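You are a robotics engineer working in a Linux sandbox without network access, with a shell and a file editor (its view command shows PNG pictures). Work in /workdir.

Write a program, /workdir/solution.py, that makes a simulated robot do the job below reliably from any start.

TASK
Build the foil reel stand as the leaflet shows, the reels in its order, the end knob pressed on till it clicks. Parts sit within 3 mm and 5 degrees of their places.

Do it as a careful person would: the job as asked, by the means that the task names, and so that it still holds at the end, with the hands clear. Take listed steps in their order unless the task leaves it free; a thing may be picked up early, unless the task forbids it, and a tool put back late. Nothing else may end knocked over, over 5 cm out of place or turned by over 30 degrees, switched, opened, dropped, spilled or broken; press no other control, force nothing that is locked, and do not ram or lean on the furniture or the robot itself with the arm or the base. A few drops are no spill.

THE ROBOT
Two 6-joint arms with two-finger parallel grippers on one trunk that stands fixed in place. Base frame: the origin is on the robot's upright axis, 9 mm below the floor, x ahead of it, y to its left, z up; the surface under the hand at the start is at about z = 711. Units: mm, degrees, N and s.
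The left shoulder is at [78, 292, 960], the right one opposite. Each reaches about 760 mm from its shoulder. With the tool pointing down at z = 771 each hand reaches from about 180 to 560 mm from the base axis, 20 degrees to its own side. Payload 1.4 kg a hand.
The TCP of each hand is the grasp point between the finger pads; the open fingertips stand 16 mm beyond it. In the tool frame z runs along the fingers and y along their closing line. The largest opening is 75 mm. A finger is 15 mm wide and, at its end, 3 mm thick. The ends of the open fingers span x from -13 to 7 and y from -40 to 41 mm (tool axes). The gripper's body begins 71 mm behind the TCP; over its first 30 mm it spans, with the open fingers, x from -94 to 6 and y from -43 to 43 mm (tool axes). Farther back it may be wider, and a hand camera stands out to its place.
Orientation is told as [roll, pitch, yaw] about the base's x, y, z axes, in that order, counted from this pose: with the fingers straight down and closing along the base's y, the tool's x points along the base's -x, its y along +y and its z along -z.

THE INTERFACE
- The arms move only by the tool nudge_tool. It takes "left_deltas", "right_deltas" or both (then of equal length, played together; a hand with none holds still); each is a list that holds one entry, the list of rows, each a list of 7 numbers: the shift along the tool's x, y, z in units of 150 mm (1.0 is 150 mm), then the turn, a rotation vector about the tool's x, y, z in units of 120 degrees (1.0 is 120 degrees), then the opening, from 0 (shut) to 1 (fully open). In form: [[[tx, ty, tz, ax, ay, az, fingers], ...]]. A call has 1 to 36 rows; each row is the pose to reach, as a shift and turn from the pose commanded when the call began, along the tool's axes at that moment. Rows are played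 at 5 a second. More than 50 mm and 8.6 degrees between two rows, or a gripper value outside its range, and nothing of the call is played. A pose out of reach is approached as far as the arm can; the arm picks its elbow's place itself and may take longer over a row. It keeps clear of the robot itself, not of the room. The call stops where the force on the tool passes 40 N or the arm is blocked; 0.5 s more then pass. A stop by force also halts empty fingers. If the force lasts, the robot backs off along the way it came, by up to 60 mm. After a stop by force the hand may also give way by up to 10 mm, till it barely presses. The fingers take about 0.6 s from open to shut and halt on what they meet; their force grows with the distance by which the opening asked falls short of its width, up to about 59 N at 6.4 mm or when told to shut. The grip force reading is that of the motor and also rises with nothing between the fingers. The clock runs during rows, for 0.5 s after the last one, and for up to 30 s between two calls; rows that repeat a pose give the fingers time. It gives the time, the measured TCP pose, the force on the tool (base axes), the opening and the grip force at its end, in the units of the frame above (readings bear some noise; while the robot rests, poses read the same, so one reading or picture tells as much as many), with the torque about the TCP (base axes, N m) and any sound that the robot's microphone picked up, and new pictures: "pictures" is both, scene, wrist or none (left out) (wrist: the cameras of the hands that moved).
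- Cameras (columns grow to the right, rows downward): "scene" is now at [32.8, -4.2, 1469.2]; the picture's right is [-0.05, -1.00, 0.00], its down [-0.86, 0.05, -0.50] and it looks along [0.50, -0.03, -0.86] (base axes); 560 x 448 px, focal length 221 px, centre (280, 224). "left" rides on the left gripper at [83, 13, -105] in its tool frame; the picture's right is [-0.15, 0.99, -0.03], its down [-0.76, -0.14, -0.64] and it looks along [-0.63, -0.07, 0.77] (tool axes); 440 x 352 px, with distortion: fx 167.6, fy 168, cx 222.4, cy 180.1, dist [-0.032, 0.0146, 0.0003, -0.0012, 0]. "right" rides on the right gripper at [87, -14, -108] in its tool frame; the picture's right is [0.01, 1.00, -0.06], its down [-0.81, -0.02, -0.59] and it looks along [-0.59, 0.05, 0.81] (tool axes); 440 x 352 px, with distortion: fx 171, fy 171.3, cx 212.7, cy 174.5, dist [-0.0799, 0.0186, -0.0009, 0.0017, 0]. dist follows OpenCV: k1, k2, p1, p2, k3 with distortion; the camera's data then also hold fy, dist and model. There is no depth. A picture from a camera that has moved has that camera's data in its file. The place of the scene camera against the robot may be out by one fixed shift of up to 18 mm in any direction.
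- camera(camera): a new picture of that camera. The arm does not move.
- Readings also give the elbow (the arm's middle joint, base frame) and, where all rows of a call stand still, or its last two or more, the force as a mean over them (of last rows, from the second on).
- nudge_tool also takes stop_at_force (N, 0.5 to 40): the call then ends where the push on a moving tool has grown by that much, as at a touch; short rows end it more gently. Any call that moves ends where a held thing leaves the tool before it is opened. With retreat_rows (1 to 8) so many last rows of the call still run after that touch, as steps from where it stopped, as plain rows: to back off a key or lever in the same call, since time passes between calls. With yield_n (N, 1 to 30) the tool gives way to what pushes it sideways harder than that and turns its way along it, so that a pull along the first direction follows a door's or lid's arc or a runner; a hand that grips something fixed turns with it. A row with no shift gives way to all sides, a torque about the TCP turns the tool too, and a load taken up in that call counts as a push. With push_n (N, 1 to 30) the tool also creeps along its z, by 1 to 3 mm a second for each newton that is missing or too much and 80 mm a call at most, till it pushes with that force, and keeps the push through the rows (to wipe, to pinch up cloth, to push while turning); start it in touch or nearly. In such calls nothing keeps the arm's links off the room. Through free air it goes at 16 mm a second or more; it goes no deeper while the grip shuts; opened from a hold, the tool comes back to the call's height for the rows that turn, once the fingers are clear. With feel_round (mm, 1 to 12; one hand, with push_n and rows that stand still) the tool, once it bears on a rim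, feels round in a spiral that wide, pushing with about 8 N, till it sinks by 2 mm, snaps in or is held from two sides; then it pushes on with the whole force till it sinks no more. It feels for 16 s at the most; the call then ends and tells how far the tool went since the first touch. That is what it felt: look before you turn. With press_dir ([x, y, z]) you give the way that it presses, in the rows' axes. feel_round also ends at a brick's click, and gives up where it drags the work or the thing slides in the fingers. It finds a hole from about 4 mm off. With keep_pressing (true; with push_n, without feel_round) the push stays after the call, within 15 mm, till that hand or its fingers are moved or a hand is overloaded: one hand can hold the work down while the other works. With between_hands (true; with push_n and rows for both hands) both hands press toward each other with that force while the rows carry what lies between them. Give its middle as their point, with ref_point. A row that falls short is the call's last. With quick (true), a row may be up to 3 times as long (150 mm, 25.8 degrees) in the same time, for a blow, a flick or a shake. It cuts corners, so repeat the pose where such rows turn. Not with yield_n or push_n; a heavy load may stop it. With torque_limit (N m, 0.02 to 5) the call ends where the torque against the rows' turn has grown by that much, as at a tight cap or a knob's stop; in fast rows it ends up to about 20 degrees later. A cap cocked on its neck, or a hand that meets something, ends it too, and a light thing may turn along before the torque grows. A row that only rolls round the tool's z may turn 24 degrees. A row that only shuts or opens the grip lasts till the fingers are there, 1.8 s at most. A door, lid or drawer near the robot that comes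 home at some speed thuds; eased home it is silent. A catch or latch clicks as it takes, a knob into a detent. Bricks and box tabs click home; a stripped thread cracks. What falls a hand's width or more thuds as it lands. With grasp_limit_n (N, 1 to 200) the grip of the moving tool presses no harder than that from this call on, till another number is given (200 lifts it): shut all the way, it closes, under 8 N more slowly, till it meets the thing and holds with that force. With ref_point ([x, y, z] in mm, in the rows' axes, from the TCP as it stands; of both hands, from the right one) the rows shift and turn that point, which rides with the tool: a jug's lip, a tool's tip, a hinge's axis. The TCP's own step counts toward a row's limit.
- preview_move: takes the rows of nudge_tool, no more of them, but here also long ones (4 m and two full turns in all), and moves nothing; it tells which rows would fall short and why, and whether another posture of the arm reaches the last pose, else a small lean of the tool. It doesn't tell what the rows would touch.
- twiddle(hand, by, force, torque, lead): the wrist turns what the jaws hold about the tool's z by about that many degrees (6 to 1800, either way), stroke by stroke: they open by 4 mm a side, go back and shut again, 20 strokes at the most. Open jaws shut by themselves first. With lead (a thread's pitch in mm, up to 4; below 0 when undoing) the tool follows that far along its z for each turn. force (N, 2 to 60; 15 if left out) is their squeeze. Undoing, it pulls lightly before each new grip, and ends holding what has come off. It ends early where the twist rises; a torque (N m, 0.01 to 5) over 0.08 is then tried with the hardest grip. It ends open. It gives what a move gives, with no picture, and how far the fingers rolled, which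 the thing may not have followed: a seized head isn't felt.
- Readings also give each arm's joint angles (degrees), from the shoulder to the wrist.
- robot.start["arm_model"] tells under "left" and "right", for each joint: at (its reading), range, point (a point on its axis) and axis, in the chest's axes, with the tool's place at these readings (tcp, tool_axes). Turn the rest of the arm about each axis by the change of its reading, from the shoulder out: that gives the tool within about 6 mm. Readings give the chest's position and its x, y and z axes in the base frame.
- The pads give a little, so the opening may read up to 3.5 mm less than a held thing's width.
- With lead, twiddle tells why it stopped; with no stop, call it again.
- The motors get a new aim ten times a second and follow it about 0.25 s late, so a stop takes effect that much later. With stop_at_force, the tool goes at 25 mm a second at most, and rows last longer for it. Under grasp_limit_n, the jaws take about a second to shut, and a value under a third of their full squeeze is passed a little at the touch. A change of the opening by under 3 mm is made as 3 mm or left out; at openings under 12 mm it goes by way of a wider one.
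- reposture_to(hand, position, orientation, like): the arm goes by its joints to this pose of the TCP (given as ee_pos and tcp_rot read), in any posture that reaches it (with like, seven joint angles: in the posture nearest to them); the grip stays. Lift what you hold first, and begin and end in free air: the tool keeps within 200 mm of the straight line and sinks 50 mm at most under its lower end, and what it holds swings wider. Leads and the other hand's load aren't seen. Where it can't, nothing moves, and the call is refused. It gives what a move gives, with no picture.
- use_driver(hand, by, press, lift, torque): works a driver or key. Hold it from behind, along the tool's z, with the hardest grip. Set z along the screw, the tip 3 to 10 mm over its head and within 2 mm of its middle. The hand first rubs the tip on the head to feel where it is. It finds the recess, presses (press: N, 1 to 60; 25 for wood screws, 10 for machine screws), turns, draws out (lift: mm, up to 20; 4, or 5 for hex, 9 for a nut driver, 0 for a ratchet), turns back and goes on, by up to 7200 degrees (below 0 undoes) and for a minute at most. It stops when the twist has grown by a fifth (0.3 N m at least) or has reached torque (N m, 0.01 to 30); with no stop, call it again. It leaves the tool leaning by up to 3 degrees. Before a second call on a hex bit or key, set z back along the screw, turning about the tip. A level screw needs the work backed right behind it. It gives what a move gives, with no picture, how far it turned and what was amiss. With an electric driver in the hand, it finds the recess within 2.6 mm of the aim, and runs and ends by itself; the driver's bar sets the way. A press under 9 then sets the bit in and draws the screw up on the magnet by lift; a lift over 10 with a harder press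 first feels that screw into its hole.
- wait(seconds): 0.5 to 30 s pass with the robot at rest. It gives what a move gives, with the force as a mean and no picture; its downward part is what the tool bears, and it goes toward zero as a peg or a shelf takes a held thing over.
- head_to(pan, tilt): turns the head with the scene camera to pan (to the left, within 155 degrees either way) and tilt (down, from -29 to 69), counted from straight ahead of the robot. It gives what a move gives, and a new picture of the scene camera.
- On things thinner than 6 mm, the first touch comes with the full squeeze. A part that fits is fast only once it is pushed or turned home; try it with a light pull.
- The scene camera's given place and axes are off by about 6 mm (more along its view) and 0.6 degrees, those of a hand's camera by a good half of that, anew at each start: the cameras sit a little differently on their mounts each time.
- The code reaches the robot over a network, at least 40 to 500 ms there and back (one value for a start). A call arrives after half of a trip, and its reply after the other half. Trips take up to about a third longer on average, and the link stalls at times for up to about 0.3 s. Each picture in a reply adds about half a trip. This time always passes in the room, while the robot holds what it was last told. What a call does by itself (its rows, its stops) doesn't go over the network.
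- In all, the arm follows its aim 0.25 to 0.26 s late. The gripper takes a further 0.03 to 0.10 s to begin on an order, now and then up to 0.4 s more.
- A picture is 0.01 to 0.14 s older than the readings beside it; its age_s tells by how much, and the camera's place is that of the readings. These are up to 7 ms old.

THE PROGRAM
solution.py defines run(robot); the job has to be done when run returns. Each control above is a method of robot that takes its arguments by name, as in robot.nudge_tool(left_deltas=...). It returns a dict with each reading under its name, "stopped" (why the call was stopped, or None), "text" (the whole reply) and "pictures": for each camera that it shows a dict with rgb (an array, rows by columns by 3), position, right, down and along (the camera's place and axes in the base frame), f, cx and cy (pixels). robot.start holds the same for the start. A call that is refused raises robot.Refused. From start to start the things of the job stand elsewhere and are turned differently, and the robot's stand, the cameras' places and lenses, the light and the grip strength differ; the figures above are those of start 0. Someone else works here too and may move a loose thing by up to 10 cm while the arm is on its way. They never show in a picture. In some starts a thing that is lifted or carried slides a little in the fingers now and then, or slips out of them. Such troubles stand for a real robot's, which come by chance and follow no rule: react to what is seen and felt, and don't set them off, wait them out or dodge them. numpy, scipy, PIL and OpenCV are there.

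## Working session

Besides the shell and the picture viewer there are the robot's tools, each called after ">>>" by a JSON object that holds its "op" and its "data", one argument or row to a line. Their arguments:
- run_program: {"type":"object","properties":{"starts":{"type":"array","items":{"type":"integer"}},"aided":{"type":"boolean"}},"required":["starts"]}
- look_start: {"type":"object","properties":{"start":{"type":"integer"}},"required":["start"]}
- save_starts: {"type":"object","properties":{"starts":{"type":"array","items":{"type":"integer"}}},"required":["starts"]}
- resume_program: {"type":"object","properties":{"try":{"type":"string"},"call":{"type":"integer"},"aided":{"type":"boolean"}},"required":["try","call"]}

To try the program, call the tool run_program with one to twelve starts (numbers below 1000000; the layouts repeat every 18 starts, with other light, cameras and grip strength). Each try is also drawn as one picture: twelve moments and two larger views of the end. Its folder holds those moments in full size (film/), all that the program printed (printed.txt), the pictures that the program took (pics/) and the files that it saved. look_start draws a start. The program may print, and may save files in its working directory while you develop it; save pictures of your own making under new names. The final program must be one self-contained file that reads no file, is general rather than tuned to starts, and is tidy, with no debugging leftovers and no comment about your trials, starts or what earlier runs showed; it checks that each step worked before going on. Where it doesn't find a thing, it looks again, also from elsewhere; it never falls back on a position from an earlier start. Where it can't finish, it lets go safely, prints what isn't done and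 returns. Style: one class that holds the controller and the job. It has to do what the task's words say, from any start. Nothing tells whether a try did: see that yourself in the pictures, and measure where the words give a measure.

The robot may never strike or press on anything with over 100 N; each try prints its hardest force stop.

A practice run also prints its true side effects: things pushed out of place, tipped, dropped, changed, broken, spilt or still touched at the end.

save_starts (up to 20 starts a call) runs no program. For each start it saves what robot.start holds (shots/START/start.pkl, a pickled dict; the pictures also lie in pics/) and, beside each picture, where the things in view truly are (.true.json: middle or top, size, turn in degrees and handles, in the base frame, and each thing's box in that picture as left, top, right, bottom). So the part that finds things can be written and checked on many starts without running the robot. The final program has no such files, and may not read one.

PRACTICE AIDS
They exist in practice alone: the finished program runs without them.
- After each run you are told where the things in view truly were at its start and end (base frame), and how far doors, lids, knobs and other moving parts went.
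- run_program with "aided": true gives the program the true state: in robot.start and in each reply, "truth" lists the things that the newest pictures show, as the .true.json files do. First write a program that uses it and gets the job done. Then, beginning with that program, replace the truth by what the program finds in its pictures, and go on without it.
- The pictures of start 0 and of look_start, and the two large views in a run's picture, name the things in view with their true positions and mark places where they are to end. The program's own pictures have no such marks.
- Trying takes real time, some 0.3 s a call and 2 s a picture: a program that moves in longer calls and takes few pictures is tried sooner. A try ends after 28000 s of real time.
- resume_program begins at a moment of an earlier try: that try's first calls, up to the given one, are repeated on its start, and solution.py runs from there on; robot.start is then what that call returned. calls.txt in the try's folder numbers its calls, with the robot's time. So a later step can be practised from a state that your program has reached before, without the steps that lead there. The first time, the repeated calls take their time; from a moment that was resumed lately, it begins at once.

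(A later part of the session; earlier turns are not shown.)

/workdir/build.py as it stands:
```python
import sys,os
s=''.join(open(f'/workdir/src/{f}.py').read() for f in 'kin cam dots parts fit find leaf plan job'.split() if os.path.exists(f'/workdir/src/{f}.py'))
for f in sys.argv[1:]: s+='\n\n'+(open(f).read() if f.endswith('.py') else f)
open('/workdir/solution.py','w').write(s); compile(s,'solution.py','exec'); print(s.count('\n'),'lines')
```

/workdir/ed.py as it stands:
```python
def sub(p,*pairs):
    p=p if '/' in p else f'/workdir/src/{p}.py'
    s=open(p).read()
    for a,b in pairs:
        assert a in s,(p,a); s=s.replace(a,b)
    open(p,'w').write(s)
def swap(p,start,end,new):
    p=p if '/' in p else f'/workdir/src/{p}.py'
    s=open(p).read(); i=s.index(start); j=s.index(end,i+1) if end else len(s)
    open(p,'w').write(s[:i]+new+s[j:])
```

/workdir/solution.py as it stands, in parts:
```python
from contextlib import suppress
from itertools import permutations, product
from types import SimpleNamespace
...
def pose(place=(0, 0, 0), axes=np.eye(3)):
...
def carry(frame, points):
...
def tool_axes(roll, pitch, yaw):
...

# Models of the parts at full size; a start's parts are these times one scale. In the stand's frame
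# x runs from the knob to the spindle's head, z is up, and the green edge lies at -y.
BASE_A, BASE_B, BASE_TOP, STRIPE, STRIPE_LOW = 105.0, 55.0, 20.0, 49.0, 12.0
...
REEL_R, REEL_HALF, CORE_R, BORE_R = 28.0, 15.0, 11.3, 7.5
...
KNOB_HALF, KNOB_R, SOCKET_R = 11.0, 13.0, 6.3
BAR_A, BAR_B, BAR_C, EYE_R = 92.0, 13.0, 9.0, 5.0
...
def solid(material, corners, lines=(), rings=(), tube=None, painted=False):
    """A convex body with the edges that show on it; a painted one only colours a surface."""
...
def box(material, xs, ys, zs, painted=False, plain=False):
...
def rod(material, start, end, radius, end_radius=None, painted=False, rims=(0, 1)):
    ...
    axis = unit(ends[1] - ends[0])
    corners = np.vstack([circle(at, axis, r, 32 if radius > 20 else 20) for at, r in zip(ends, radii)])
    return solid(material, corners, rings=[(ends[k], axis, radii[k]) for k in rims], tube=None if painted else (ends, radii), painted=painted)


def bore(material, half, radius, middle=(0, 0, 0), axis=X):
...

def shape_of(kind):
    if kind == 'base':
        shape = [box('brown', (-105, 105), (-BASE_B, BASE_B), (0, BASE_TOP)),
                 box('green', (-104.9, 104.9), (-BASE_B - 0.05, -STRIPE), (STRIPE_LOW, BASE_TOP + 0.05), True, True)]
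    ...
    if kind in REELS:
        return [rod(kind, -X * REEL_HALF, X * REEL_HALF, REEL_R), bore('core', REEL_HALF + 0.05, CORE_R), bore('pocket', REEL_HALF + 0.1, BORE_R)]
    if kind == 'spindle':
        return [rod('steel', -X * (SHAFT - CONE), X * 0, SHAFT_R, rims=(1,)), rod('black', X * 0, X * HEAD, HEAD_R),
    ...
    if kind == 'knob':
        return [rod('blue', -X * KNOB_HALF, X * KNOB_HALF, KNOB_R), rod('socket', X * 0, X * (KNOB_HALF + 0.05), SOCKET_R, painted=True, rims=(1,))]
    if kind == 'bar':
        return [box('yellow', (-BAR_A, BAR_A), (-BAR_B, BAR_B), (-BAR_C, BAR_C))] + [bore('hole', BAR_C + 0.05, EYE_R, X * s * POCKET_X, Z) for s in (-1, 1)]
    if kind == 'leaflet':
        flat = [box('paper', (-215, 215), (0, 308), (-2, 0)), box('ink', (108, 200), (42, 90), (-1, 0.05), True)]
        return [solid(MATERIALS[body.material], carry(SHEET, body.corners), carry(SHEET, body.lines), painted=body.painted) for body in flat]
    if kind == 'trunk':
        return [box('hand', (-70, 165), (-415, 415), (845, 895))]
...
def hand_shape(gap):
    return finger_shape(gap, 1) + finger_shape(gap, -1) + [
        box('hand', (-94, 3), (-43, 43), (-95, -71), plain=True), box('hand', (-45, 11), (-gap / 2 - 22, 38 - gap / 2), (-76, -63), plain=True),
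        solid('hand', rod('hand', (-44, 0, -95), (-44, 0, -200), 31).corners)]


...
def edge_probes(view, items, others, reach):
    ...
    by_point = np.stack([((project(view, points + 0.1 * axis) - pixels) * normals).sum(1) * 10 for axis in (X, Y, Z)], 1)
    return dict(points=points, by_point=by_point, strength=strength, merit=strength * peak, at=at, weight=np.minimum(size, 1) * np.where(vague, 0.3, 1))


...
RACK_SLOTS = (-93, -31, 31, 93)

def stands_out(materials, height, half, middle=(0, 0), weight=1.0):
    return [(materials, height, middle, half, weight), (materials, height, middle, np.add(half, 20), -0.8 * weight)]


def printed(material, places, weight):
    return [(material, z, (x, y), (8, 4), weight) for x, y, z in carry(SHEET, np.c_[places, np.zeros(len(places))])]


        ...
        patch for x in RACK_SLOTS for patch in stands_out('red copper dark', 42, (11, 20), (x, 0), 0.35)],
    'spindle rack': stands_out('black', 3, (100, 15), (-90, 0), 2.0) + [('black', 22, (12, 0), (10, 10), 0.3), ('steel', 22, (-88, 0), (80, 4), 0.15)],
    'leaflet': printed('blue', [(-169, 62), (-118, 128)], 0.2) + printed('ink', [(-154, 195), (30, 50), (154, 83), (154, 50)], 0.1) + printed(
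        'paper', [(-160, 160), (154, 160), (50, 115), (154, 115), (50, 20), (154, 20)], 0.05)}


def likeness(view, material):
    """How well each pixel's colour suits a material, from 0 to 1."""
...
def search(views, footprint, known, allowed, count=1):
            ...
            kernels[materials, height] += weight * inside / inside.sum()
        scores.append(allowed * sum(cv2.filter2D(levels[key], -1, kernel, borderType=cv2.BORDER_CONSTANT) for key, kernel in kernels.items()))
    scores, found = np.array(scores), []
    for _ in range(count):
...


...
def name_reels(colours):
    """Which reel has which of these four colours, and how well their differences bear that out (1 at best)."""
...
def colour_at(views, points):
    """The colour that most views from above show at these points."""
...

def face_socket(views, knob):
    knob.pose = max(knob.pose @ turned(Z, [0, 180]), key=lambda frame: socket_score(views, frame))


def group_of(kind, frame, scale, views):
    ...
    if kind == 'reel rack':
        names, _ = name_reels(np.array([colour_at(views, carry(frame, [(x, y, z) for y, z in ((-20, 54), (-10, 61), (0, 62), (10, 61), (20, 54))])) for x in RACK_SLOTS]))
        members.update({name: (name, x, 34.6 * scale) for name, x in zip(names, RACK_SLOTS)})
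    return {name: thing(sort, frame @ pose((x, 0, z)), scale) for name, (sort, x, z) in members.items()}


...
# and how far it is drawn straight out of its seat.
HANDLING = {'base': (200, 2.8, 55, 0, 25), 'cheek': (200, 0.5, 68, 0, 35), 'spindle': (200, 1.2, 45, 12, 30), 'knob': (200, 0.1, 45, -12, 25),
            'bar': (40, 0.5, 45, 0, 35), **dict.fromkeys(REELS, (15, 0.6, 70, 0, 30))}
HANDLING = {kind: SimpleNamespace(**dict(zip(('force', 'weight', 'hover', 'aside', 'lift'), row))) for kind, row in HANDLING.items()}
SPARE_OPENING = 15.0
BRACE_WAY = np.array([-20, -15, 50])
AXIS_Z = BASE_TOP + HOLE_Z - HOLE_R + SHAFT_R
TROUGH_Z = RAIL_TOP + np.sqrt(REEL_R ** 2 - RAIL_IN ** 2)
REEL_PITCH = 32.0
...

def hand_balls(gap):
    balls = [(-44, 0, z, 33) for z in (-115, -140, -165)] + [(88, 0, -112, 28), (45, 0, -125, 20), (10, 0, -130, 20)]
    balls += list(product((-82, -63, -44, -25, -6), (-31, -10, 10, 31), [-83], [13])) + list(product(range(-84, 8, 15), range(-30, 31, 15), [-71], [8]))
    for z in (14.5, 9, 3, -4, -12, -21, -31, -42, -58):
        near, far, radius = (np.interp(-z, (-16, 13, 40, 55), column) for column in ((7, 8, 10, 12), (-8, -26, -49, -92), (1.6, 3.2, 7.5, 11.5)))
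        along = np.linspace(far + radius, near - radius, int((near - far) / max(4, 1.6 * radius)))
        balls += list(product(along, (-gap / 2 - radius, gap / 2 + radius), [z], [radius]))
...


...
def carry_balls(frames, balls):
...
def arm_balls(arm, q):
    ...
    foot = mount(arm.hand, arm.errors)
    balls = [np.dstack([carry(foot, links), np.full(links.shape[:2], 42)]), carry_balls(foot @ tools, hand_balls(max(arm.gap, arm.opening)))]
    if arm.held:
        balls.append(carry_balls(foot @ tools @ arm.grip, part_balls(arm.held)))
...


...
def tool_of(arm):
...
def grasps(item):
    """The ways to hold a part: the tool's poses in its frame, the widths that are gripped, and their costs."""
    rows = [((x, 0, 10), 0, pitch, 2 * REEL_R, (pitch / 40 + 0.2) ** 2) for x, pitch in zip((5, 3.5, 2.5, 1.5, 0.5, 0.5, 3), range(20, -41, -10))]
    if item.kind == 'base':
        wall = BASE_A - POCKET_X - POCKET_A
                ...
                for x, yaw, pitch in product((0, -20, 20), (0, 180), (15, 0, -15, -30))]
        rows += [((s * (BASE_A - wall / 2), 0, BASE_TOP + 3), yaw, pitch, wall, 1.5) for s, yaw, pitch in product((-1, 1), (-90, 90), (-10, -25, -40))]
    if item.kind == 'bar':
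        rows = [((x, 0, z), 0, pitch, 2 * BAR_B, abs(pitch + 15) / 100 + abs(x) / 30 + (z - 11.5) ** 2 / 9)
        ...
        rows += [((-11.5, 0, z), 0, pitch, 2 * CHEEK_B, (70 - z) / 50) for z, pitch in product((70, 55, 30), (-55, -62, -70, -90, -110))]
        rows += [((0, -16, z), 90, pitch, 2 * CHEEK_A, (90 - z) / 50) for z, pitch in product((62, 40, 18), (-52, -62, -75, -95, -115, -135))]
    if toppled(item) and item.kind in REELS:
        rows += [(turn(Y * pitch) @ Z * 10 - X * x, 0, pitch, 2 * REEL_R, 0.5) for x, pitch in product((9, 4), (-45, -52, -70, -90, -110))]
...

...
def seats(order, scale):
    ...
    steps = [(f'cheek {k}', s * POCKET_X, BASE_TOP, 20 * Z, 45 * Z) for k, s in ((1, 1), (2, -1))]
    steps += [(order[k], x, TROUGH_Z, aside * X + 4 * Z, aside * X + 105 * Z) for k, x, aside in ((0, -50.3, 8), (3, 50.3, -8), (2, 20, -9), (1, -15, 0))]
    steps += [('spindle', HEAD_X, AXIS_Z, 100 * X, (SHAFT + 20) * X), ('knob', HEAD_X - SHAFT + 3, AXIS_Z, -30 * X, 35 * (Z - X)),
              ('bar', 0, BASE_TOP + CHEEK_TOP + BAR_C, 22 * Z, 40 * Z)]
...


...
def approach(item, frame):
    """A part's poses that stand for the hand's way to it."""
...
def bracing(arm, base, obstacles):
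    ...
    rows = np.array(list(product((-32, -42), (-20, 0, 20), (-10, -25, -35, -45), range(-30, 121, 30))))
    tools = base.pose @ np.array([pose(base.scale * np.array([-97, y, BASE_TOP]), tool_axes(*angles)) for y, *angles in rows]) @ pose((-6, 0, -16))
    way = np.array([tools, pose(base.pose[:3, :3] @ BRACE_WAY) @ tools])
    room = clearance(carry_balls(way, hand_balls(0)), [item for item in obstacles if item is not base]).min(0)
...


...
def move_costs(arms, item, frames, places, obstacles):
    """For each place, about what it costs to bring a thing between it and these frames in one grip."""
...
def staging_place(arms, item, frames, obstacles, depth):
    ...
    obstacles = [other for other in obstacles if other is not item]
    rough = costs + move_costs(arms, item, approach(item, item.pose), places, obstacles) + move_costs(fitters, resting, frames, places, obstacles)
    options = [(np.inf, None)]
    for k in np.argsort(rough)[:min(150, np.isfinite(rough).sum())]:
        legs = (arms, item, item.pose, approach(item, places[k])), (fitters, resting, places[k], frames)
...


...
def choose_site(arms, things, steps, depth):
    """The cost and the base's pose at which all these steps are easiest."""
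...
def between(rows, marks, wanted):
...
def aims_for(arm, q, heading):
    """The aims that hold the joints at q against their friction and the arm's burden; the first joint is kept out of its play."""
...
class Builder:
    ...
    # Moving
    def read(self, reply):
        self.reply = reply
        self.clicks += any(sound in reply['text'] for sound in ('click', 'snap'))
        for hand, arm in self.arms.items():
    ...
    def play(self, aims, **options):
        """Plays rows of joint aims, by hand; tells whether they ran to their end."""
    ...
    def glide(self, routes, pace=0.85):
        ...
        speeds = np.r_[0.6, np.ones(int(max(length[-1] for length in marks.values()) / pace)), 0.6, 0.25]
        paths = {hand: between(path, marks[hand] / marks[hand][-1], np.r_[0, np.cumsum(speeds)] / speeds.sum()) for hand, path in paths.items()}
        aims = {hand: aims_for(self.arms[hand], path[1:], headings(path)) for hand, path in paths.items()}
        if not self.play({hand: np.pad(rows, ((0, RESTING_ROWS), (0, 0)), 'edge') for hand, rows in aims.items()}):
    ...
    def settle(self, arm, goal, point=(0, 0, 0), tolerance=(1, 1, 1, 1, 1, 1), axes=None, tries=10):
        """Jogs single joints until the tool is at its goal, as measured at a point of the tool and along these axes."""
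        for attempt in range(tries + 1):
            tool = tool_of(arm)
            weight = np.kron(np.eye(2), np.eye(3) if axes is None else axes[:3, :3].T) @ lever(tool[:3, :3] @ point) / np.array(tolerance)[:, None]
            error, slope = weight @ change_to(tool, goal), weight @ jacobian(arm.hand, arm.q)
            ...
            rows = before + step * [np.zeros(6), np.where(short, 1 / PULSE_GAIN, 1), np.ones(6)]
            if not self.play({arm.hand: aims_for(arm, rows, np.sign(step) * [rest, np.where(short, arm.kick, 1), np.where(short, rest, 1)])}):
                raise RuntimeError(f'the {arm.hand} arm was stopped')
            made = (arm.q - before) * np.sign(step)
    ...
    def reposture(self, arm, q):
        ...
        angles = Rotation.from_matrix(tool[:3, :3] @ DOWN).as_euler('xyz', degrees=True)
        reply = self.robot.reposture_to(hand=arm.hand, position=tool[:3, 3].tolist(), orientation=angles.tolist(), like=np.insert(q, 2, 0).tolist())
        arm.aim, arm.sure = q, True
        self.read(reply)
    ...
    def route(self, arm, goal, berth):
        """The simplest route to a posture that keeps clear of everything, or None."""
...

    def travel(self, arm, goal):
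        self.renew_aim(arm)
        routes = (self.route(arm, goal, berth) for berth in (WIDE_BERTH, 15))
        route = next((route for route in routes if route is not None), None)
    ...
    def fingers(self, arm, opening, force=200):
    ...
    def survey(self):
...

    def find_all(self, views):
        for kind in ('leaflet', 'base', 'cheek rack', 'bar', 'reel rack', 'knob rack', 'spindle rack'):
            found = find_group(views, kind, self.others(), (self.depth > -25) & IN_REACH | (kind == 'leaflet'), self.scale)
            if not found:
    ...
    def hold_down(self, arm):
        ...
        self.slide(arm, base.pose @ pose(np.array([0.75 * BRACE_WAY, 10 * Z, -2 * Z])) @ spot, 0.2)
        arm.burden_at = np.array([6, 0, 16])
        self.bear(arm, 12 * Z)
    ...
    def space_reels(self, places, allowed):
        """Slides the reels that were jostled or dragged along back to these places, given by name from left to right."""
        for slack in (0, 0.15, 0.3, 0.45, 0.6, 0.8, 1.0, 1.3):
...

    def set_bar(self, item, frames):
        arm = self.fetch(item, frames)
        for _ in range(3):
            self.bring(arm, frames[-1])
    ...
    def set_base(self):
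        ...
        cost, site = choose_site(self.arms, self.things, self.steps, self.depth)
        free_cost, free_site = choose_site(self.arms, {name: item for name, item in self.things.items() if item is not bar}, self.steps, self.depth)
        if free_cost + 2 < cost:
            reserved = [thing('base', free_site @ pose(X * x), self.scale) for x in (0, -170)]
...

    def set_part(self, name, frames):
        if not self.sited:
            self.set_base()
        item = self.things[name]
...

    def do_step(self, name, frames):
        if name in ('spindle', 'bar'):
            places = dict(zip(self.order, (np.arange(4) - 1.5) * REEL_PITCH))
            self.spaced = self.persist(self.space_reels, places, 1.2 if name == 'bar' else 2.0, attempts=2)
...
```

```bash
cd /workdir && cp -r src tmp/src_before_tidy && cat > tmp/e92.py <<'EOF'
from ed import *
sub('kin',("from contextlib import suppress\n",'''"""Builds the foil reel stand with two arms.

The cameras map the table and find the parts by fitting models to the pictures; the reels' order is read from the leaflet.
The parts then go on in the leaflet's order: cheeks, reels, spindle, knob and top bar. Each is checked in its seat.
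"""
from contextlib import suppress
'''))
sub('find',
("""    'spindle rack': stands_out('black', 3, (100, 15), (-90, 0), 2.0) + [('black', 22, (12, 0), (10, 10), 0.3), ('steel', 22, (-88, 0), (80, 4), 0.15)],
    'leaflet': printed('blue', [(-169, 62), (-118, 128)], 0.2) + printed('ink', [(-154, 195), (30, 50), (154, 83), (154, 50)], 0.1) + printed(
        'paper', [(-160, 160), (154, 160), (50, 115), (154, 115), (50, 20), (154, 20)], 0.05)}
""","""    'spindle rack': stands_out('black', 3, (100, 15), (-90, 0), 2.0) + [
        ('black', 22, (12, 0), (10, 10), 0.3), ('steel', 22, (-88, 0), (80, 4), 0.15)],
    'leaflet': [*printed('blue', [(-169, 62), (-118, 128)], 0.2),
                *printed('ink', [(-154, 195), (30, 50), (154, 83), (154, 50)], 0.1),
                *printed('paper', [(-160, 160), (154, 160), (50, 115), (154, 115), (50, 20), (154, 20)], 0.05)]}
"""),
("""        scores.append(allowed * sum(cv2.filter2D(levels[key], -1, kernel, borderType=cv2.BORDER_CONSTANT) for key, kernel in kernels.items()))
""","""        scores.append(allowed * sum(cv2.filter2D(levels[key], -1, kernels[key], borderType=cv2.BORDER_CONSTANT) for key in kernels))
"""),
("""        names, _ = name_reels(np.array([colour_at(views, carry(frame, [(x, y, z) for y, z in ((-20, 54), (-10, 61), (0, 62), (10, 61), (20, 54))])) for x in RACK_SLOTS]))
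""","""        crown = np.array([(0, -20, 54), (0, -10, 61), (0, 0, 62), (0, 10, 61), (0, 20, 54)])
        names, _ = name_reels(np.array([colour_at(views, carry(frame, crown + X * x)) for x in RACK_SLOTS]))
"""),
("""def stands_out(materials, height, half, middle=(0, 0), weight=1.0):
""",'''def stands_out(materials, height, half, middle=(0, 0), weight=1.0):
    """The patches for an area whose materials don't go on around it."""
'''),
("""def printed(material, places, weight):
""",'''def printed(material, places, weight):
    """The patches for a colour at these places on the leaflet."""
'''),
("""def face_socket(views, knob):
""",'''def face_socket(views, knob):
    """Turns a knob's model so that its socket lies where the views show it."""
'''))
sub('fit',
("""    return dict(points=points, by_point=by_point, strength=strength, merit=strength * peak, at=at, weight=np.minimum(size, 1) * np.where(vague, 0.3, 1))
""","""    weight = np.minimum(size, 1) * np.where(vague, 0.3, 1)
    return dict(points=points, by_point=by_point, strength=strength, merit=strength * peak, at=at, weight=weight)
"""))
sub('parts',
("a start's parts are these times one scale. In the stand's frame","the real parts are these times one scale. In the stand's frame"),
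("box('brown', (-105, 105),","box('brown', (-BASE_A, BASE_A),"),
("""    return solid(material, corners, rings=[(ends[k], axis, radii[k]) for k in rims], tube=None if painted else (ends, radii), painted=painted)
""","""    rings = [(ends[k], axis, radii[k]) for k in rims]
    return solid(material, corners, rings=rings, tube=None if painted else (ends, radii), painted=painted)
"""),
("REEL_HALF, REEL_R), bore('core',","REEL_HALF, REEL_R),\n                bore('core',"),
("X * KNOB_HALF, KNOB_R), rod('socket',","X * KNOB_HALF, KNOB_R),\n                rod('socket',"),
("(-BAR_C, BAR_C))] + [bore('hole',","(-BAR_C, BAR_C))] + [\n            bore('hole',"),
("painted=body.painted) for body in flat]","painted=body.painted)\n                for body in flat]"),
("(-95, -71), plain=True), box('hand',","(-95, -71), plain=True),\n        box('hand',"),
("""def shape_of(kind):
""",'''def shape_of(kind):
    """The bodies that make up a part, its rack, the leaflet or the robot's trunk."""
'''))
sub('plan',
("""(200, 1.2, 45, 12, 30), 'knob': (200, 0.1, 45, -12, 25),
            'bar':""","""(200, 1.2, 45, 12, 30),
            'knob': (200, 0.1, 45, -12, 25), 'bar':"""),
("[-83], [13])) + list(product(","[-83], [13]))\n    balls += list(product("),
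("""    for z in (14.5, 9, 3, -4, -12, -21, -31, -42, -58):
        near, far, radius = (np.interp(-z, (-16, 13, 40, 55), column) for column in ((7, 8, 10, 12), (-8, -26, -49, -92), (1.6, 3.2, 7.5, 11.5)))
""","""    finger = (7, 8, 10, 12), (-8, -26, -49, -92), (1.6, 3.2, 7.5, 11.5)
    for z in (14.5, 9, 3, -4, -12, -21, -31, -42, -58):
        near, far, radius = (np.interp(-z, (-16, 13, 40, 55), column) for column in finger)
"""),
("""def hand_balls(gap):
""",'''def hand_balls(gap):
    """The balls of a hand, its camera and its fingers, in the tool's frame."""
'''),
("42)]), carry_balls(foot @ tools,","42)]),\n             carry_balls(foot @ tools,"),
("(pitch / 40 + 0.2) ** 2) for x, pitch","(pitch / 40 + 0.2) ** 2)\n            for x, pitch"),
("yaw, pitch, wall, 1.5) for s,","yaw, pitch, wall, 1.5)\n                 for s,"),
("(90 - z) / 50) for z, pitch in product((62","(90 - z) / 50)\n                 for z, pitch in product((62"),
("aside * X + 105 * Z) for k,","aside * X + 105 * Z)\n              for k,"),
("""    tools = base.pose @ np.array([pose(base.scale * np.array([-97, y, BASE_TOP]), tool_axes(*angles)) for y, *angles in rows]) @ pose((-6, 0, -16))
""","""    tips = np.array([pose(base.scale * np.array([-97, y, BASE_TOP]), tool_axes(*angles)) for y, *angles in rows])
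    tools = base.pose @ tips @ pose(-FINGERTIP)
"""),
("BRACE_WAY = np.array([-20, -15, 50])\n","BRACE_WAY = np.array([-20, -15, 50])\nFINGERTIP = np.array([6, 0, 16])\n"),
("""    rough = costs + move_costs(arms, item, approach(item, item.pose), places, obstacles) + move_costs(fitters, resting, frames, places, obstacles)
""","""    rough = costs + move_costs(arms, item, approach(item, item.pose), places, obstacles)
    rough += move_costs(fitters, resting, frames, places, obstacles)
"""))
sub('job',
("arm.burden_at = np.array([6, 0, 16])","arm.burden_at = FINGERTIP"),
("""        paths = {hand: between(path, marks[hand] / marks[hand][-1], np.r_[0, np.cumsum(speeds)] / speeds.sum()) for hand, path in paths.items()}
""","""        shares = np.r_[0, np.cumsum(speeds)] / speeds.sum()
        paths = {hand: between(path, marks[hand] / marks[hand][-1], shares) for hand, path in paths.items()}
"""),
("""        for attempt in range(tries + 1):
            tool = tool_of(arm)
            weight = np.kron(np.eye(2), np.eye(3) if axes is None else axes[:3, :3].T) @ lever""","""        basis = np.kron(np.eye(2), np.eye(3) if axes is None else axes[:3, :3].T)
        for attempt in range(tries + 1):
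            tool = tool_of(arm)
            weight = basis @ lever"""),
("""            if not self.play({arm.hand: aims_for(arm, rows, np.sign(step) * [rest, np.where(short, arm.kick, 1), np.where(short, rest, 1)])}):
""","""            drive = np.sign(step) * [rest, np.where(short, arm.kick, 1), np.where(short, rest, 1)]
            if not self.play({arm.hand: aims_for(arm, rows, drive)}):
"""),
("orientation=angles.tolist(), like=","orientation=angles.tolist(),\n                                        like="),
("""        free_cost, free_site = choose_site(self.arms, {name: item for name, item in self.things.items() if item is not bar}, self.steps, self.depth)
""","""        without_bar = {name: item for name, item in self.things.items() if item is not bar}
        free_cost, free_site = choose_site(self.arms, without_bar, self.steps, self.depth)
"""),
("""    def read(self, reply):
""",'''    def read(self, reply):
        """Takes in a reply's readings and sounds, and notices when a part has slipped out of the fingers."""
'''),
("""    def travel(self, arm, goal):
""",'''    def travel(self, arm, goal):
        """Goes to a posture by a clear route."""
'''),
("""    def find_all(self, views):
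""",'''    def find_all(self, views):
        """Finds the leaflet, the parts and their racks in the views of a survey."""
'''),
("""    def set_bar(self, item, frames):
""",'''    def set_bar(self, item, frames):
        """Lowers the top bar onto the cheeks' pegs."""
'''),
("""    def set_part(self, name, frames):
""",'''    def set_part(self, name, frames):
        """Puts a part into its seat, unless it is there already."""
'''),
("""    def do_step(self, name, frames):
""",'''    def do_step(self, name, frames):
        """Does a step of the leaflet; the reels are spaced before the spindle goes in, and again before the top bar covers them."""
'''),
('''"""Slides the reels that were jostled or dragged along back to these places, given by name from left to right."""''','''"""Pushes the spindle home and slides jostled reels back to these places, given by name from left to right."""'''),
)
EOF
PYTHONPATH=. python3 tmp/e92.py; python3 build.py; awk 'length>140{print FILENAME":"FNR":"$0}' solution.py; grep -n "#" solution.py; grep -n -i "\bstart\b" solution.py | grep '"""\|#'; cp solution.py tmp/final_v1.py
cat > judge.py <<'EOF'
# judge.py: reads pasted "truly, at the end" lines
import re,sys,numpy as np,glob,os
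EOF
ls runs/057_start174; cat end.py
```

```text
2090 lines
21:# Geometry. Poses are 4 x 4 matrices; most of these functions also take stacks of their arguments.
80:# The arm: six joints, the fixed third reading left out.
128:# Cameras. A camera's frame has x to the picture's right, y down and z along its view.
201:# The spots of the table cloth serve as landmarks. The table's top is the plane z = 0.
287:# How an arm truly stands differs from its readings. The errors, six numbers each: joint offsets,
288:# sag for each N m, the arm's mount, the camera's mount, and what is left near the present posture.
383:# Models of the parts at full size; the real parts are these times one scale. In the stand's frame
384:# x runs from the knob to the spindle's head, z is up, and the green edge lies at -y.
564:# Fitting models to pictures by their edges. Brightness counts less than hue, as the cloth is spotted in grey.
616:    # Where hue differs, light and shade may turn the step in brightness either way; so may glare on a reel of little hue.
687:# Finding things: the colours of all views are laid on level planes and matched with a thing's footprint.
688:# A footprint lists patches: materials, height, middle, half size and weight.
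917:# Planning. Hands, arms and what they carry count as balls: x, y, z and radius.
918:# For each kind of part: the grip's force, its weight (N), how high above it and how far along it the hand comes and goes,
919:# and how far it is drawn straight out of its seat.
1124:        # A cheek is as wide as a reel, so fingers that reach over it would pinch both.
1247:# The joints are springs with friction. A joint trails its aim by LAG degrees, and by LAG_PER_LOAD more for each N m that it bears;
1248:# it hangs DROOP beyond it. Its gear twists by the share GIVE of that, and the first one has PLAY.
1249:# A short pulse of KICK times the lag just breaks it loose, and it comes to rest some JOG_SCATTER off.
1260:RESTING_ROWS = 3  # The wrist takes this long to come to rest after a move.
1266:ENTRY = 1.3 * Z  # The spindle enters the first hole this far above where it comes to rest.
1267:PULL = 3.2  # This force draws the spindle's head home, and leaves the stand where it is.
1268:GLARE = 1.015  # Amid lighter things, reels look smaller, and so farther off, by this factor.
1353:    # Moving
1500:    # Seeing
1657:    # Handling
1739:    # The job
1136:    """The best way to take a part at its start and bring it to these frames: cost, arm, grasp, and the part's likeness at both ends."""
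1285:    """Points along a path through joint space, from its start on, at most so many degrees apart."""
calls.txt
ck_111.pkl
ck_131.pkl
ck_150.pkl
ck_229.pkl
ck_26.pkl
ck_273.pkl
ck_360.pkl
ck_38.pkl
ck_55.pkl
ck_78.pkl
ck_96.pkl
film
film.png
log.txt
pics
printed.txt
rec.pkl
solution.py
truth.pkl
v104.pkl
v111.pkl
v114.pkl
v122.pkl
v129.pkl
v131.pkl
v133.pkl
v135.pkl
v141.pkl
v150.pkl
v152.pkl
v154.pkl
v165.pkl
v174.pkl
v176.pkl
v182.pkl
v184.pkl
v188.pkl
v223.pkl
v229.pkl
v232.pkl
v240.pkl
v245.pkl
v26.pkl
v273.pkl
v276.pkl
v278.pkl
v28.pkl
v287.pkl
v299.pkl
v311.pkl
v313.pkl
v324.pkl
v334.pkl
v34.pkl
v345.pkl
v347.pkl
v354.pkl
v360.pkl
v38.pkl
v40.pkl
v47.pkl
v55.pkl
v57.pkl
v64.pkl
v70.pkl
v78.pkl
v80.pkl
v88.pkl
v94.pkl
v96.pkl
v98.pkl
from lib import *
import re
for d in sorted(glob.glob('runs/'+sys.argv[1]+'*')):
    if not os.path.exists(d+'/truth.pkl'): continue
    TR=pickle.load(open(d+'/truth.pkl','rb'))
    if not TR: continue
    L=TR[max(TR)]; B=[t for t in L if 'base' in t['name']][0]; s=max(B['size'])/210 if 'size' in B else 1
    ck=pickle.load(open(max(glob.glob(d+'/ck_*.pkl'),key=os.path.getmtime),'rb'))
    if 'order' not in ck: print(d[-2:],'no order'); continue
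    s=ck['scale']; C=[np.array(t['centre']) for t in L if 'cheek' in t['name']]; R=ck['things']['base'].pose[:3,:3]; x=unit((C[0]-C[-1])*[1,1,0]); x=x*np.sign(x@R[:,0]); R=np.c_[x,np.cross(Z,x),Z]
    W={**{n+' foil reel':(32*k-48,54) for k,n in enumerate(ck['order'])},'steel spindle':(4.5,55.5),'blue end knob':(-95.6,55.5),'top bar':(0,107)}; P={t['name']:(np.array(t['centre'])-B['centre'])@R+Z*15*s for t in L}
    E=[P[n]-s*np.array([x,0,z]) if n in P else Z*99 for n,(x,z) in W.items()]
    print(d[-2:],''.join(n[0] for n in ck['order']),*['%.1f'%e[0] if norm(e[1:])<2.6 else str(e.round(0)) for e in E],'OK' if norm(E,axis=1).max()<3.0 else 'BAD')
```

>>> {"op": "run_program", "data": {
  "starts": [195,196,197,198,199,200,201,202,203,204,205,206]
}}

```text
start 195: the program ran to its end; ended at 951 s after 359 calls; force stops 0; side effects: none; picture: runs/059_start195/film.png
truly, at the start (base frame, mm): reel stand base middle [508.0, -110.0, 719.0], turned 56.0 degrees; stand cheek middle [572.0, 170.0, 762.0], turned -104.0 degrees; stand cheek middle [557.0, 105.0, 762.0], turned -104.0 degrees; copper foil reel middle [402.0, 124.0, 738.0], turned -106.0 degrees; silver foil reel middle [431.0, 245.0, 738.0], turned -106.0 degrees; red foil reel middle [387.0, 64.0, 738.0], turned -106.0 degrees; dark foil reel middle [417.0, 185.0, 738.0], turned -106.0 degrees; steel spindle middle [278.0, -255.0, 725.0], turned -15.0 degrees; top bar middle [360.0, -344.0, 714.0], turned -93.0 degrees; blue end knob middle [327.0, -57.0, 721.0], turned -104.0 degrees; leaflet middle [750.0, -144.0, 828.0], turned -91.0 degrees
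truly, at the end (base frame, mm): reel stand base middle [477.0, -37.0, 719.0], turned -110.0 degrees; stand cheek middle [500.0, 30.0, 762.0], turned -109.0 degrees; stand cheek middle [454.0, -102.0, 762.0], turned -110.0 degrees; copper foil reel middle [492.0, 6.0, 756.0], turned -19.0 degrees; silver foil reel middle [482.0, -22.0, 756.0], turned -19.0 degrees; red foil reel middle [472.0, -51.0, 756.0], turned -19.0 degrees; dark foil reel middle [462.0, -79.0, 756.0], turned -19.0 degrees; steel spindle middle [475.0, -41.0, 758.0], turned 161.0 degrees; top bar middle [477.0, -37.0, 807.0], turned 70.0 degrees; blue end knob middle [506.0, 50.0, 758.0], turned 161.0 degrees

start 196: the program ran to its end; ended at 834 s after 355 calls; force stops 0; side effects: none; picture: runs/059_start196/film.png
truly, at the start (base frame, mm): reel stand base middle [484.0, -262.0, 720.0], turned 160.0 degrees; stand cheek middle [558.0, 112.0, 764.0], turned -99.0 degrees; stand cheek middle [547.0, 43.0, 764.0], turned -99.0 degrees; copper foil reel middle [391.0, 51.0, 739.0], turned -109.0 degrees; silver foil reel middle [410.0, 174.0, 739.0], turned 143.0 degrees; red foil reel middle [382.0, -10.0, 739.0], turned -109.0 degrees; dark foil reel middle [401.0, 112.0, 739.0], turned -109.0 degrees; steel spindle middle [301.0, -338.0, 726.0], turned -9.0 degrees; top bar middle [265.0, -217.0, 714.0], turned 80.0 degrees; blue end knob middle [332.0, -136.0, 722.0], turned 81.0 degrees; leaflet middle [772.0, -158.0, 837.0], turned -100.0 degrees
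truly, at the end (base frame, mm): reel stand base middle [474.0, -118.0, 720.0], turned -100.0 degrees; stand cheek middle [486.0, -46.0, 764.0], turned -100.0 degrees; stand cheek middle [461.0, -189.0, 764.0], turned -100.0 degrees; copper foil reel middle [482.0, -72.0, 758.0], turned -10.0 degrees; silver foil reel middle [476.0, -103.0, 758.0], turned 169.0 degrees; red foil reel middle [471.0, -133.0, 758.0], turned -10.0 degrees; dark foil reel middle [466.0, -165.0, 758.0], turned 170.0 degrees; steel spindle middle [473.0, -123.0, 760.0], turned -11.0 degrees; top bar middle [473.0, -118.0, 811.0], turned 80.0 degrees; blue end knob middle [490.0, -25.0, 760.0], turned -9.0 degrees

start 197: the program ran to its end; ended at 840 s after 415 calls; force stops 0; side effects: none; picture: runs/059_start197/film.png
truly, at the start (base frame, mm): reel stand base middle [499.0, -58.0, 707.0], turned -80.0 degrees; stand cheek middle [466.0, 203.0, 750.0], turned -90.0 degrees; stand cheek middle [468.0, 136.0, 750.0], turned -92.0 degrees; copper foil reel middle [312.0, 118.0, 726.0], turned -114.0 degrees; silver foil reel middle [311.0, 242.0, 726.0], turned 85.0 degrees; red foil reel middle [312.0, 56.0, 726.0], turned -114.0 degrees; dark foil reel middle [311.0, 180.0, 726.0], turned -118.0 degrees; steel spindle middle [285.0, -280.0, 713.0], turned -1.0 degrees; top bar middle [417.0, -330.0, 701.0], turned -16.0 degrees; blue end knob middle [283.0, -77.0, 709.0], turned -90.0 degrees; leaflet middle [692.0, -127.0, 834.0], turned -92.0 degrees
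truly, at the end (base frame, mm): reel stand base middle [426.0, -31.0, 707.0], turned -88.0 degrees; stand cheek middle [423.0, 40.0, 750.0], turned -88.0 degrees; stand cheek middle [428.0, -100.0, 750.0], turned -88.0 degrees; copper foil reel middle [424.0, 15.0, 744.0], turned 2.0 degrees; silver foil reel middle [425.0, -16.0, 744.0], turned 2.0 degrees; red foil reel middle [426.0, -46.0, 744.0], turned 2.0 degrees; dark foil reel middle [427.0, -76.0, 744.0], turned -178.0 degrees; steel spindle middle [425.0, -35.0, 745.0], turned 0.0 degrees; top bar middle [427.0, -29.0, 795.0], turned 92.0 degrees; blue end knob middle [422.0, 61.0, 745.0], turned 3.0 degrees

start 198: the program ran to its end; ended at 1102 s after 498 calls; force stops 0; side effects: none; picture: runs/059_start198/film.png
truly, at the start (base frame, mm): reel stand base middle [538.0, -98.0, 726.0], turned -148.0 degrees; stand cheek middle [590.0, 173.0, 770.0], turned -101.0 degrees; stand cheek middle [577.0, 105.0, 770.0], turned -101.0 degrees; copper foil reel middle [421.0, 119.0, 745.0], turned -68.0 degrees; silver foil reel middle [446.0, 241.0, 745.0], turned 78.0 degrees; red foil reel middle [409.0, 58.0, 745.0], turned -70.0 degrees; dark foil reel middle [434.0, 180.0, 745.0], turned -70.0 degrees; steel spindle middle [314.0, -265.0, 731.0], turned 171.0 degrees; top bar middle [514.0, -317.0, 720.0], turned -2.0 degrees; blue end knob middle [354.0, -65.0, 728.0], turned 79.0 degrees
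truly, at the end (base frame, mm): reel stand base middle [486.0, -39.0, 726.0], turned -110.0 degrees; stand cheek middle [511.0, 29.0, 770.0], turned -110.0 degrees; stand cheek middle [461.0, -106.0, 770.0], turned -110.0 degrees; copper foil reel middle [502.0, 5.0, 764.0], turned -20.0 degrees; silver foil reel middle [492.0, -24.0, 764.0], turned -20.0 degrees; red foil reel middle [481.0, -52.0, 764.0], turned -21.0 degrees; dark foil reel middle [470.0, -83.0, 764.0], turned -20.0 degrees; steel spindle middle [484.0, -43.0, 765.0], turned -23.0 degrees; top bar middle [486.0, -39.0, 816.0], turned 69.0 degrees; blue end knob middle [519.0, 49.0, 765.0], turned 160.0 degrees

start 199: the program ran to its end; ended at 861 s after 434 calls; force stops 0; side effects: none; picture: runs/059_start199/film.png
truly, at the start (base frame, mm): reel stand base middle [360.0, -303.0, 725.0], turned -98.0 degrees; stand cheek middle [494.0, 63.0, 768.0], turned -101.0 degrees; stand cheek middle [482.0, -1.0, 768.0], turned -101.0 degrees; copper foil reel middle [326.0, 10.0, 744.0], turned 141.0 degrees; silver foil reel middle [350.0, 132.0, 744.0], turned -116.0 degrees; red foil reel middle [315.0, -51.0, 744.0], turned 77.0 degrees; dark foil reel middle [338.0, 71.0, 744.0], turned 141.0 degrees; steel spindle middle [222.0, -374.0, 731.0], turned -12.0 degrees; top bar middle [318.0, -507.0, 720.0], turned 155.0 degrees; blue end knob middle [260.0, -175.0, 727.0], turned -101.0 degrees; leaflet middle [670.0, -303.0, 846.0], turned -119.0 degrees
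truly, at the end (base frame, mm): reel stand base middle [363.0, -300.0, 725.0], turned -97.0 degrees; stand cheek middle [372.0, -232.0, 768.0], turned -97.0 degrees; stand cheek middle [355.0, -367.0, 768.0], turned -97.0 degrees; copper foil reel middle [368.0, -256.0, 761.0], turned 173.0 degrees; silver foil reel middle [365.0, -284.0, 761.0], turned 173.0 degrees; red foil reel middle [361.0, -314.0, 761.0], turned 173.0 degrees; dark foil reel middle [357.0, -343.0, 761.0], turned -7.0 degrees; steel spindle middle [362.0, -304.0, 763.0], turned -161.0 degrees; top bar middle [362.0, -299.0, 812.0], turned -97.0 degrees; blue end knob middle [374.0, -211.0, 763.0], turned 172.0 degrees

start 200: the program ran to its end; ended at 810 s after 362 calls; force stops 0; side effects: none; picture: runs/059_start200/film.png
truly, at the start (base frame, mm): reel stand base middle [575.0, -166.0, 710.0], turned 42.0 degrees; stand cheek middle [485.0, 250.0, 754.0], turned -76.0 degrees; stand cheek middle [501.0, 183.0, 754.0], turned -76.0 degrees; red foil reel middle [369.0, 70.0, 729.0], turned -88.0 degrees; silver foil reel middle [325.0, 251.0, 729.0], turned -98.0 degrees; copper foil reel middle [354.0, 130.0, 729.0], turned -88.0 degrees; dark foil reel middle [339.0, 191.0, 729.0], turned -88.0 degrees; steel spindle middle [418.0, -263.0, 716.0], turned -166.0 degrees; top bar middle [324.0, -92.0, 704.0], turned 114.0 degrees; blue end knob middle [370.0, -65.0, 712.0], turned 104.0 degrees
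truly, at the end (base frame, mm): reel stand base middle [495.0, 1.0, 710.0], turned -90.0 degrees; stand cheek middle [495.0, 73.0, 754.0], turned -90.0 degrees; stand cheek middle [496.0, -70.0, 754.0], turned -90.0 degrees; red foil reel middle [495.0, 49.0, 747.0], turned 0.0 degrees; silver foil reel middle [495.0, 17.0, 747.0], turned 0.0 degrees; copper foil reel middle [495.0, -14.0, 747.0], turned 0.0 degrees; dark foil reel middle [495.0, -45.0, 747.0], turned -180.0 degrees; steel spindle middle [495.0, -3.0, 749.0], turned -178.0 degrees; top bar middle [495.0, 1.0, 800.0], turned 90.0 degrees; blue end knob middle [494.0, 95.0, 749.0], turned 180.0 degrees

start 201: the program ran to its end; ended at 815 s after 377 calls; force stops 0; side effects: none; picture: runs/059_start201/film.png
truly, at the start (base frame, mm): reel stand base middle [499.0, 123.0, 716.0], turned 88.0 degrees; stand cheek middle [447.0, 383.0, 760.0], turned -76.0 degrees; stand cheek middle [463.0, 316.0, 760.0], turned -76.0 degrees; red foil reel middle [332.0, 202.0, 735.0], turned -75.0 degrees; silver foil reel middle [287.0, 383.0, 735.0], turned -74.0 degrees; copper foil reel middle [317.0, 262.0, 735.0], turned -74.0 degrees; dark foil reel middle [302.0, 323.0, 735.0], turned -74.0 degrees; steel spindle middle [384.0, -131.0, 722.0], turned 7.0 degrees; top bar middle [504.0, -120.0, 710.0], turned -30.0 degrees; blue end knob middle [334.0, 67.0, 718.0], turned 104.0 degrees
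truly, at the end (base frame, mm): reel stand base middle [473.0, 118.0, 716.0], turned -110.0 degrees; stand cheek middle [497.0, 186.0, 760.0], turned -108.0 degrees; stand cheek middle [449.0, 52.0, 760.0], turned -110.0 degrees; red foil reel middle [489.0, 162.0, 754.0], turned -20.0 degrees; silver foil reel middle [479.0, 133.0, 754.0], turned -20.0 degrees; copper foil reel middle [468.0, 105.0, 754.0], turned -20.0 degrees; dark foil reel middle [457.0, 75.0, 754.0], turned -20.0 degrees; steel spindle middle [472.0, 114.0, 756.0], turned -24.0 degrees; top bar middle [473.0, 119.0, 807.0], turned 70.0 degrees; blue end knob middle [505.0, 207.0, 756.0], turned 160.0 degrees
Trouble: the bar is not where it was

start 202: the program ran to its end; ended at 712 s after 305 calls; force stops 0; side effects: none; picture: runs/059_start202/film.png
truly, at the start (base frame, mm): reel stand base middle [445.0, -272.0, 722.0], turned 103.0 degrees; stand cheek middle [513.0, 100.0, 767.0], turned -101.0 degrees; stand cheek middle [500.0, 31.0, 767.0], turned -101.0 degrees; copper foil reel middle [344.0, 45.0, 741.0], turned 71.0 degrees; silver foil reel middle [368.0, 167.0, 741.0], turned -104.0 degrees; red foil reel middle [333.0, -16.0, 741.0], turned 102.0 degrees; dark foil reel middle [356.0, 106.0, 741.0], turned 71.0 degrees; steel spindle middle [239.0, -340.0, 728.0], turned -11.0 degrees; top bar middle [285.0, -296.0, 716.0], turned -99.0 degrees; blue end knob middle [278.0, -140.0, 724.0], turned 159.0 degrees; leaflet middle [711.0, -241.0, 841.0], turned -109.0 degrees
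truly, at the end (base frame, mm): reel stand base middle [429.0, -119.0, 722.0], turned -100.0 degrees; stand cheek middle [441.0, -47.0, 767.0], turned -100.0 degrees; stand cheek middle [416.0, -190.0, 767.0], turned -100.0 degrees; copper foil reel middle [437.0, -72.0, 760.0], turned -9.0 degrees; silver foil reel middle [431.0, -104.0, 760.0], turned 170.0 degrees; red foil reel middle [426.0, -134.0, 760.0], turned -10.0 degrees; dark foil reel middle [421.0, -165.0, 760.0], turned 171.0 degrees; steel spindle middle [428.0, -124.0, 762.0], turned -11.0 degrees; top bar middle [430.0, -120.0, 813.0], turned -100.0 degrees; blue end knob middle [444.0, -26.0, 762.0], turned -9.0 degrees

start 203: the program ran to its end; ended at 992 s after 471 calls; force stops 0; side effects: none; picture: runs/059_start203/film.png
truly, at the start (base frame, mm): reel stand base middle [569.0, -137.0, 713.0], turned 133.0 degrees; stand cheek middle [612.0, 159.0, 755.0], turned -95.0 degrees; stand cheek middle [606.0, 92.0, 755.0], turned -95.0 degrees; copper foil reel middle [450.0, 88.0, 731.0], turned 80.0 degrees; silver foil reel middle [461.0, 211.0, 731.0], turned 87.0 degrees; red foil reel middle [445.0, 26.0, 731.0], turned 80.0 degrees; dark foil reel middle [456.0, 150.0, 731.0], turned 80.0 degrees; steel spindle middle [386.0, -305.0, 718.0], turned -6.0 degrees; top bar middle [559.0, -340.0, 707.0], turned 160.0 degrees; blue end knob middle [403.0, -103.0, 714.0], turned -95.0 degrees
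truly, at the end (base frame, mm): reel stand base middle [522.0, -73.0, 713.0], turned -109.0 degrees; stand cheek middle [545.0, -7.0, 755.0], turned -109.0 degrees; stand cheek middle [499.0, -138.0, 755.0], turned -109.0 degrees; copper foil reel middle [537.0, -31.0, 749.0], turned -20.0 degrees; silver foil reel middle [526.0, -59.0, 749.0], turned -20.0 degrees; red foil reel middle [517.0, -86.0, 749.0], turned -20.0 degrees; dark foil reel middle [507.0, -116.0, 749.0], turned -20.0 degrees; steel spindle middle [520.0, -77.0, 751.0], turned -20.0 degrees; top bar middle [522.0, -73.0, 800.0], turned -110.0 degrees; blue end knob middle [552.0, 13.0, 751.0], turned 160.0 degrees

start 204: the program ran to its end; ended at 726 s after 355 calls; force stops 0; side effects: none; picture: runs/059_start204/film.png
truly, at the start (base frame, mm): reel stand base middle [543.0, -124.0, 709.0], turned -113.0 degrees; stand cheek middle [620.0, 148.0, 752.0], turned -102.0 degrees; stand cheek middle [607.0, 82.0, 752.0], turned -102.0 degrees; red foil reel middle [439.0, 36.0, 727.0], turned -113.0 degrees; silver foil reel middle [477.0, 218.0, 727.0], turned 74.0 degrees; copper foil reel middle [451.0, 97.0, 727.0], turned -113.0 degrees; dark foil reel middle [464.0, 158.0, 727.0], turned -113.0 degrees; steel spindle middle [341.0, -286.0, 714.0], turned 170.0 degrees; top bar middle [496.0, -393.0, 703.0], turned -157.0 degrees; blue end knob middle [382.0, -87.0, 711.0], turned -102.0 degrees; leaflet middle [765.0, -214.0, 820.0], turned -97.0 degrees
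truly, at the end (base frame, mm): reel stand base middle [499.0, -78.0, 709.0], turned -120.0 degrees; stand cheek middle [534.0, -17.0, 752.0], turned -120.0 degrees; stand cheek middle [463.0, -139.0, 752.0], turned -120.0 degrees; red foil reel middle [522.0, -38.0, 746.0], turned -29.0 degrees; silver foil reel middle [506.0, -65.0, 746.0], turned -30.0 degrees; copper foil reel middle [490.0, -91.0, 746.0], turned 150.0 degrees; dark foil reel middle [475.0, -117.0, 746.0], turned -30.0 degrees; steel spindle middle [496.0, -82.0, 747.0], turned -32.0 degrees; top bar middle [498.0, -79.0, 797.0], turned -120.0 degrees; blue end knob middle [544.0, 1.0, 747.0], turned 150.0 degrees

start 205: the program ran to its end; ended at 716 s after 324 calls; force stops 0; side effects: none; picture: runs/059_start205/film.png
truly, at the start (base frame, mm): reel stand base middle [570.0, 87.0, 716.0], turned 106.0 degrees; stand cheek middle [476.0, 354.0, 759.0], turned -76.0 degrees; stand cheek middle [492.0, 288.0, 759.0], turned -76.0 degrees; copper foil reel middle [345.0, 235.0, 735.0], turned 20.0 degrees; silver foil reel middle [316.0, 356.0, 735.0], turned 7.0 degrees; red foil reel middle [360.0, 175.0, 735.0], turned 20.0 degrees; dark foil reel middle [331.0, 296.0, 735.0], turned 20.0 degrees; steel spindle middle [409.0, -158.0, 722.0], turned -166.0 degrees; top bar middle [574.0, -179.0, 710.0], turned 42.0 degrees; blue end knob middle [361.0, 40.0, 718.0], turned -76.0 degrees
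truly, at the end (base frame, mm): reel stand base middle [509.0, 113.0, 716.0], turned -112.0 degrees; stand cheek middle [535.0, 179.0, 759.0], turned -110.0 degrees; stand cheek middle [484.0, 48.0, 759.0], turned -112.0 degrees; copper foil reel middle [526.0, 156.0, 753.0], turned -21.0 degrees; silver foil reel middle [514.0, 127.0, 753.0], turned -21.0 degrees; red foil reel middle [504.0, 100.0, 753.0], turned -21.0 degrees; dark foil reel middle [492.0, 71.0, 753.0], turned -21.0 degrees; steel spindle middle [507.0, 108.0, 755.0], turned 161.0 degrees; top bar middle [509.0, 112.0, 805.0], turned 69.0 degrees; blue end knob middle [542.0, 198.0, 755.0], turned 159.0 degrees

start 206: the program ran to its end; ended at 822 s after 418 calls; force stops 0; side effects: none; picture: runs/059_start206/film.png
truly, at the start (base frame, mm): reel stand base middle [554.0, -326.0, 721.0], turned -83.0 degrees; stand cheek middle [570.0, 117.0, 765.0], turned -94.0 degrees; stand cheek middle [565.0, 50.0, 765.0], turned -94.0 degrees; copper foil reel middle [410.0, 43.0, 740.0], turned 2.0 degrees; silver foil reel middle [418.0, 167.0, 740.0], turned -10.0 degrees; red foil reel middle [405.0, -18.0, 740.0], turned 2.0 degrees; dark foil reel middle [414.0, 105.0, 740.0], turned 2.0 degrees; steel spindle middle [352.0, -351.0, 727.0], turned 177.0 degrees; top bar middle [435.0, -247.0, 715.0], turned 80.0 degrees; blue end knob middle [366.0, -148.0, 723.0], turned -94.0 degrees
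truly, at the end (base frame, mm): reel stand base middle [525.0, -100.0, 721.0], turned -80.0 degrees; stand cheek middle [512.0, -29.0, 765.0], turned -80.0 degrees; stand cheek middle [536.0, -169.0, 765.0], turned -80.0 degrees; copper foil reel middle [516.0, -53.0, 758.0], turned 10.0 degrees; silver foil reel middle [521.0, -84.0, 758.0], turned -170.0 degrees; red foil reel middle [527.0, -114.0, 758.0], turned -170.0 degrees; dark foil reel middle [532.0, -145.0, 758.0], turned -170.0 degrees; steel spindle middle [525.0, -104.0, 760.0], turned -170.0 degrees; top bar middle [523.0, -100.0, 810.0], turned 100.0 degrees; blue end knob middle [508.0, -8.0, 760.0], turned -171.0 degrees
```

```bash
cd /workdir && for d in runs/059_*; do echo "$d: $(cat $d/printed.txt | tr '\n' '|' | cut -c1-400)"; done; ls runs/059_start195; tail -3 runs/059_start195/calls.txt | cut -c1-200
```

```text
runs/059_start195: 
runs/059_start196: 
runs/059_start197: 
runs/059_start198: 
runs/059_start199: 
runs/059_start200: 
runs/059_start201: Trouble: the bar is not where it was|
runs/059_start202: 
runs/059_start203: 
runs/059_start204: 
runs/059_start205: 
runs/059_start206: 
calls.txt
film
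film.png
pics
printed.txt
solution.py
357 945.2 s nudge_tool
358 945.7 s camera
359 951.1 s nudge_tool
```

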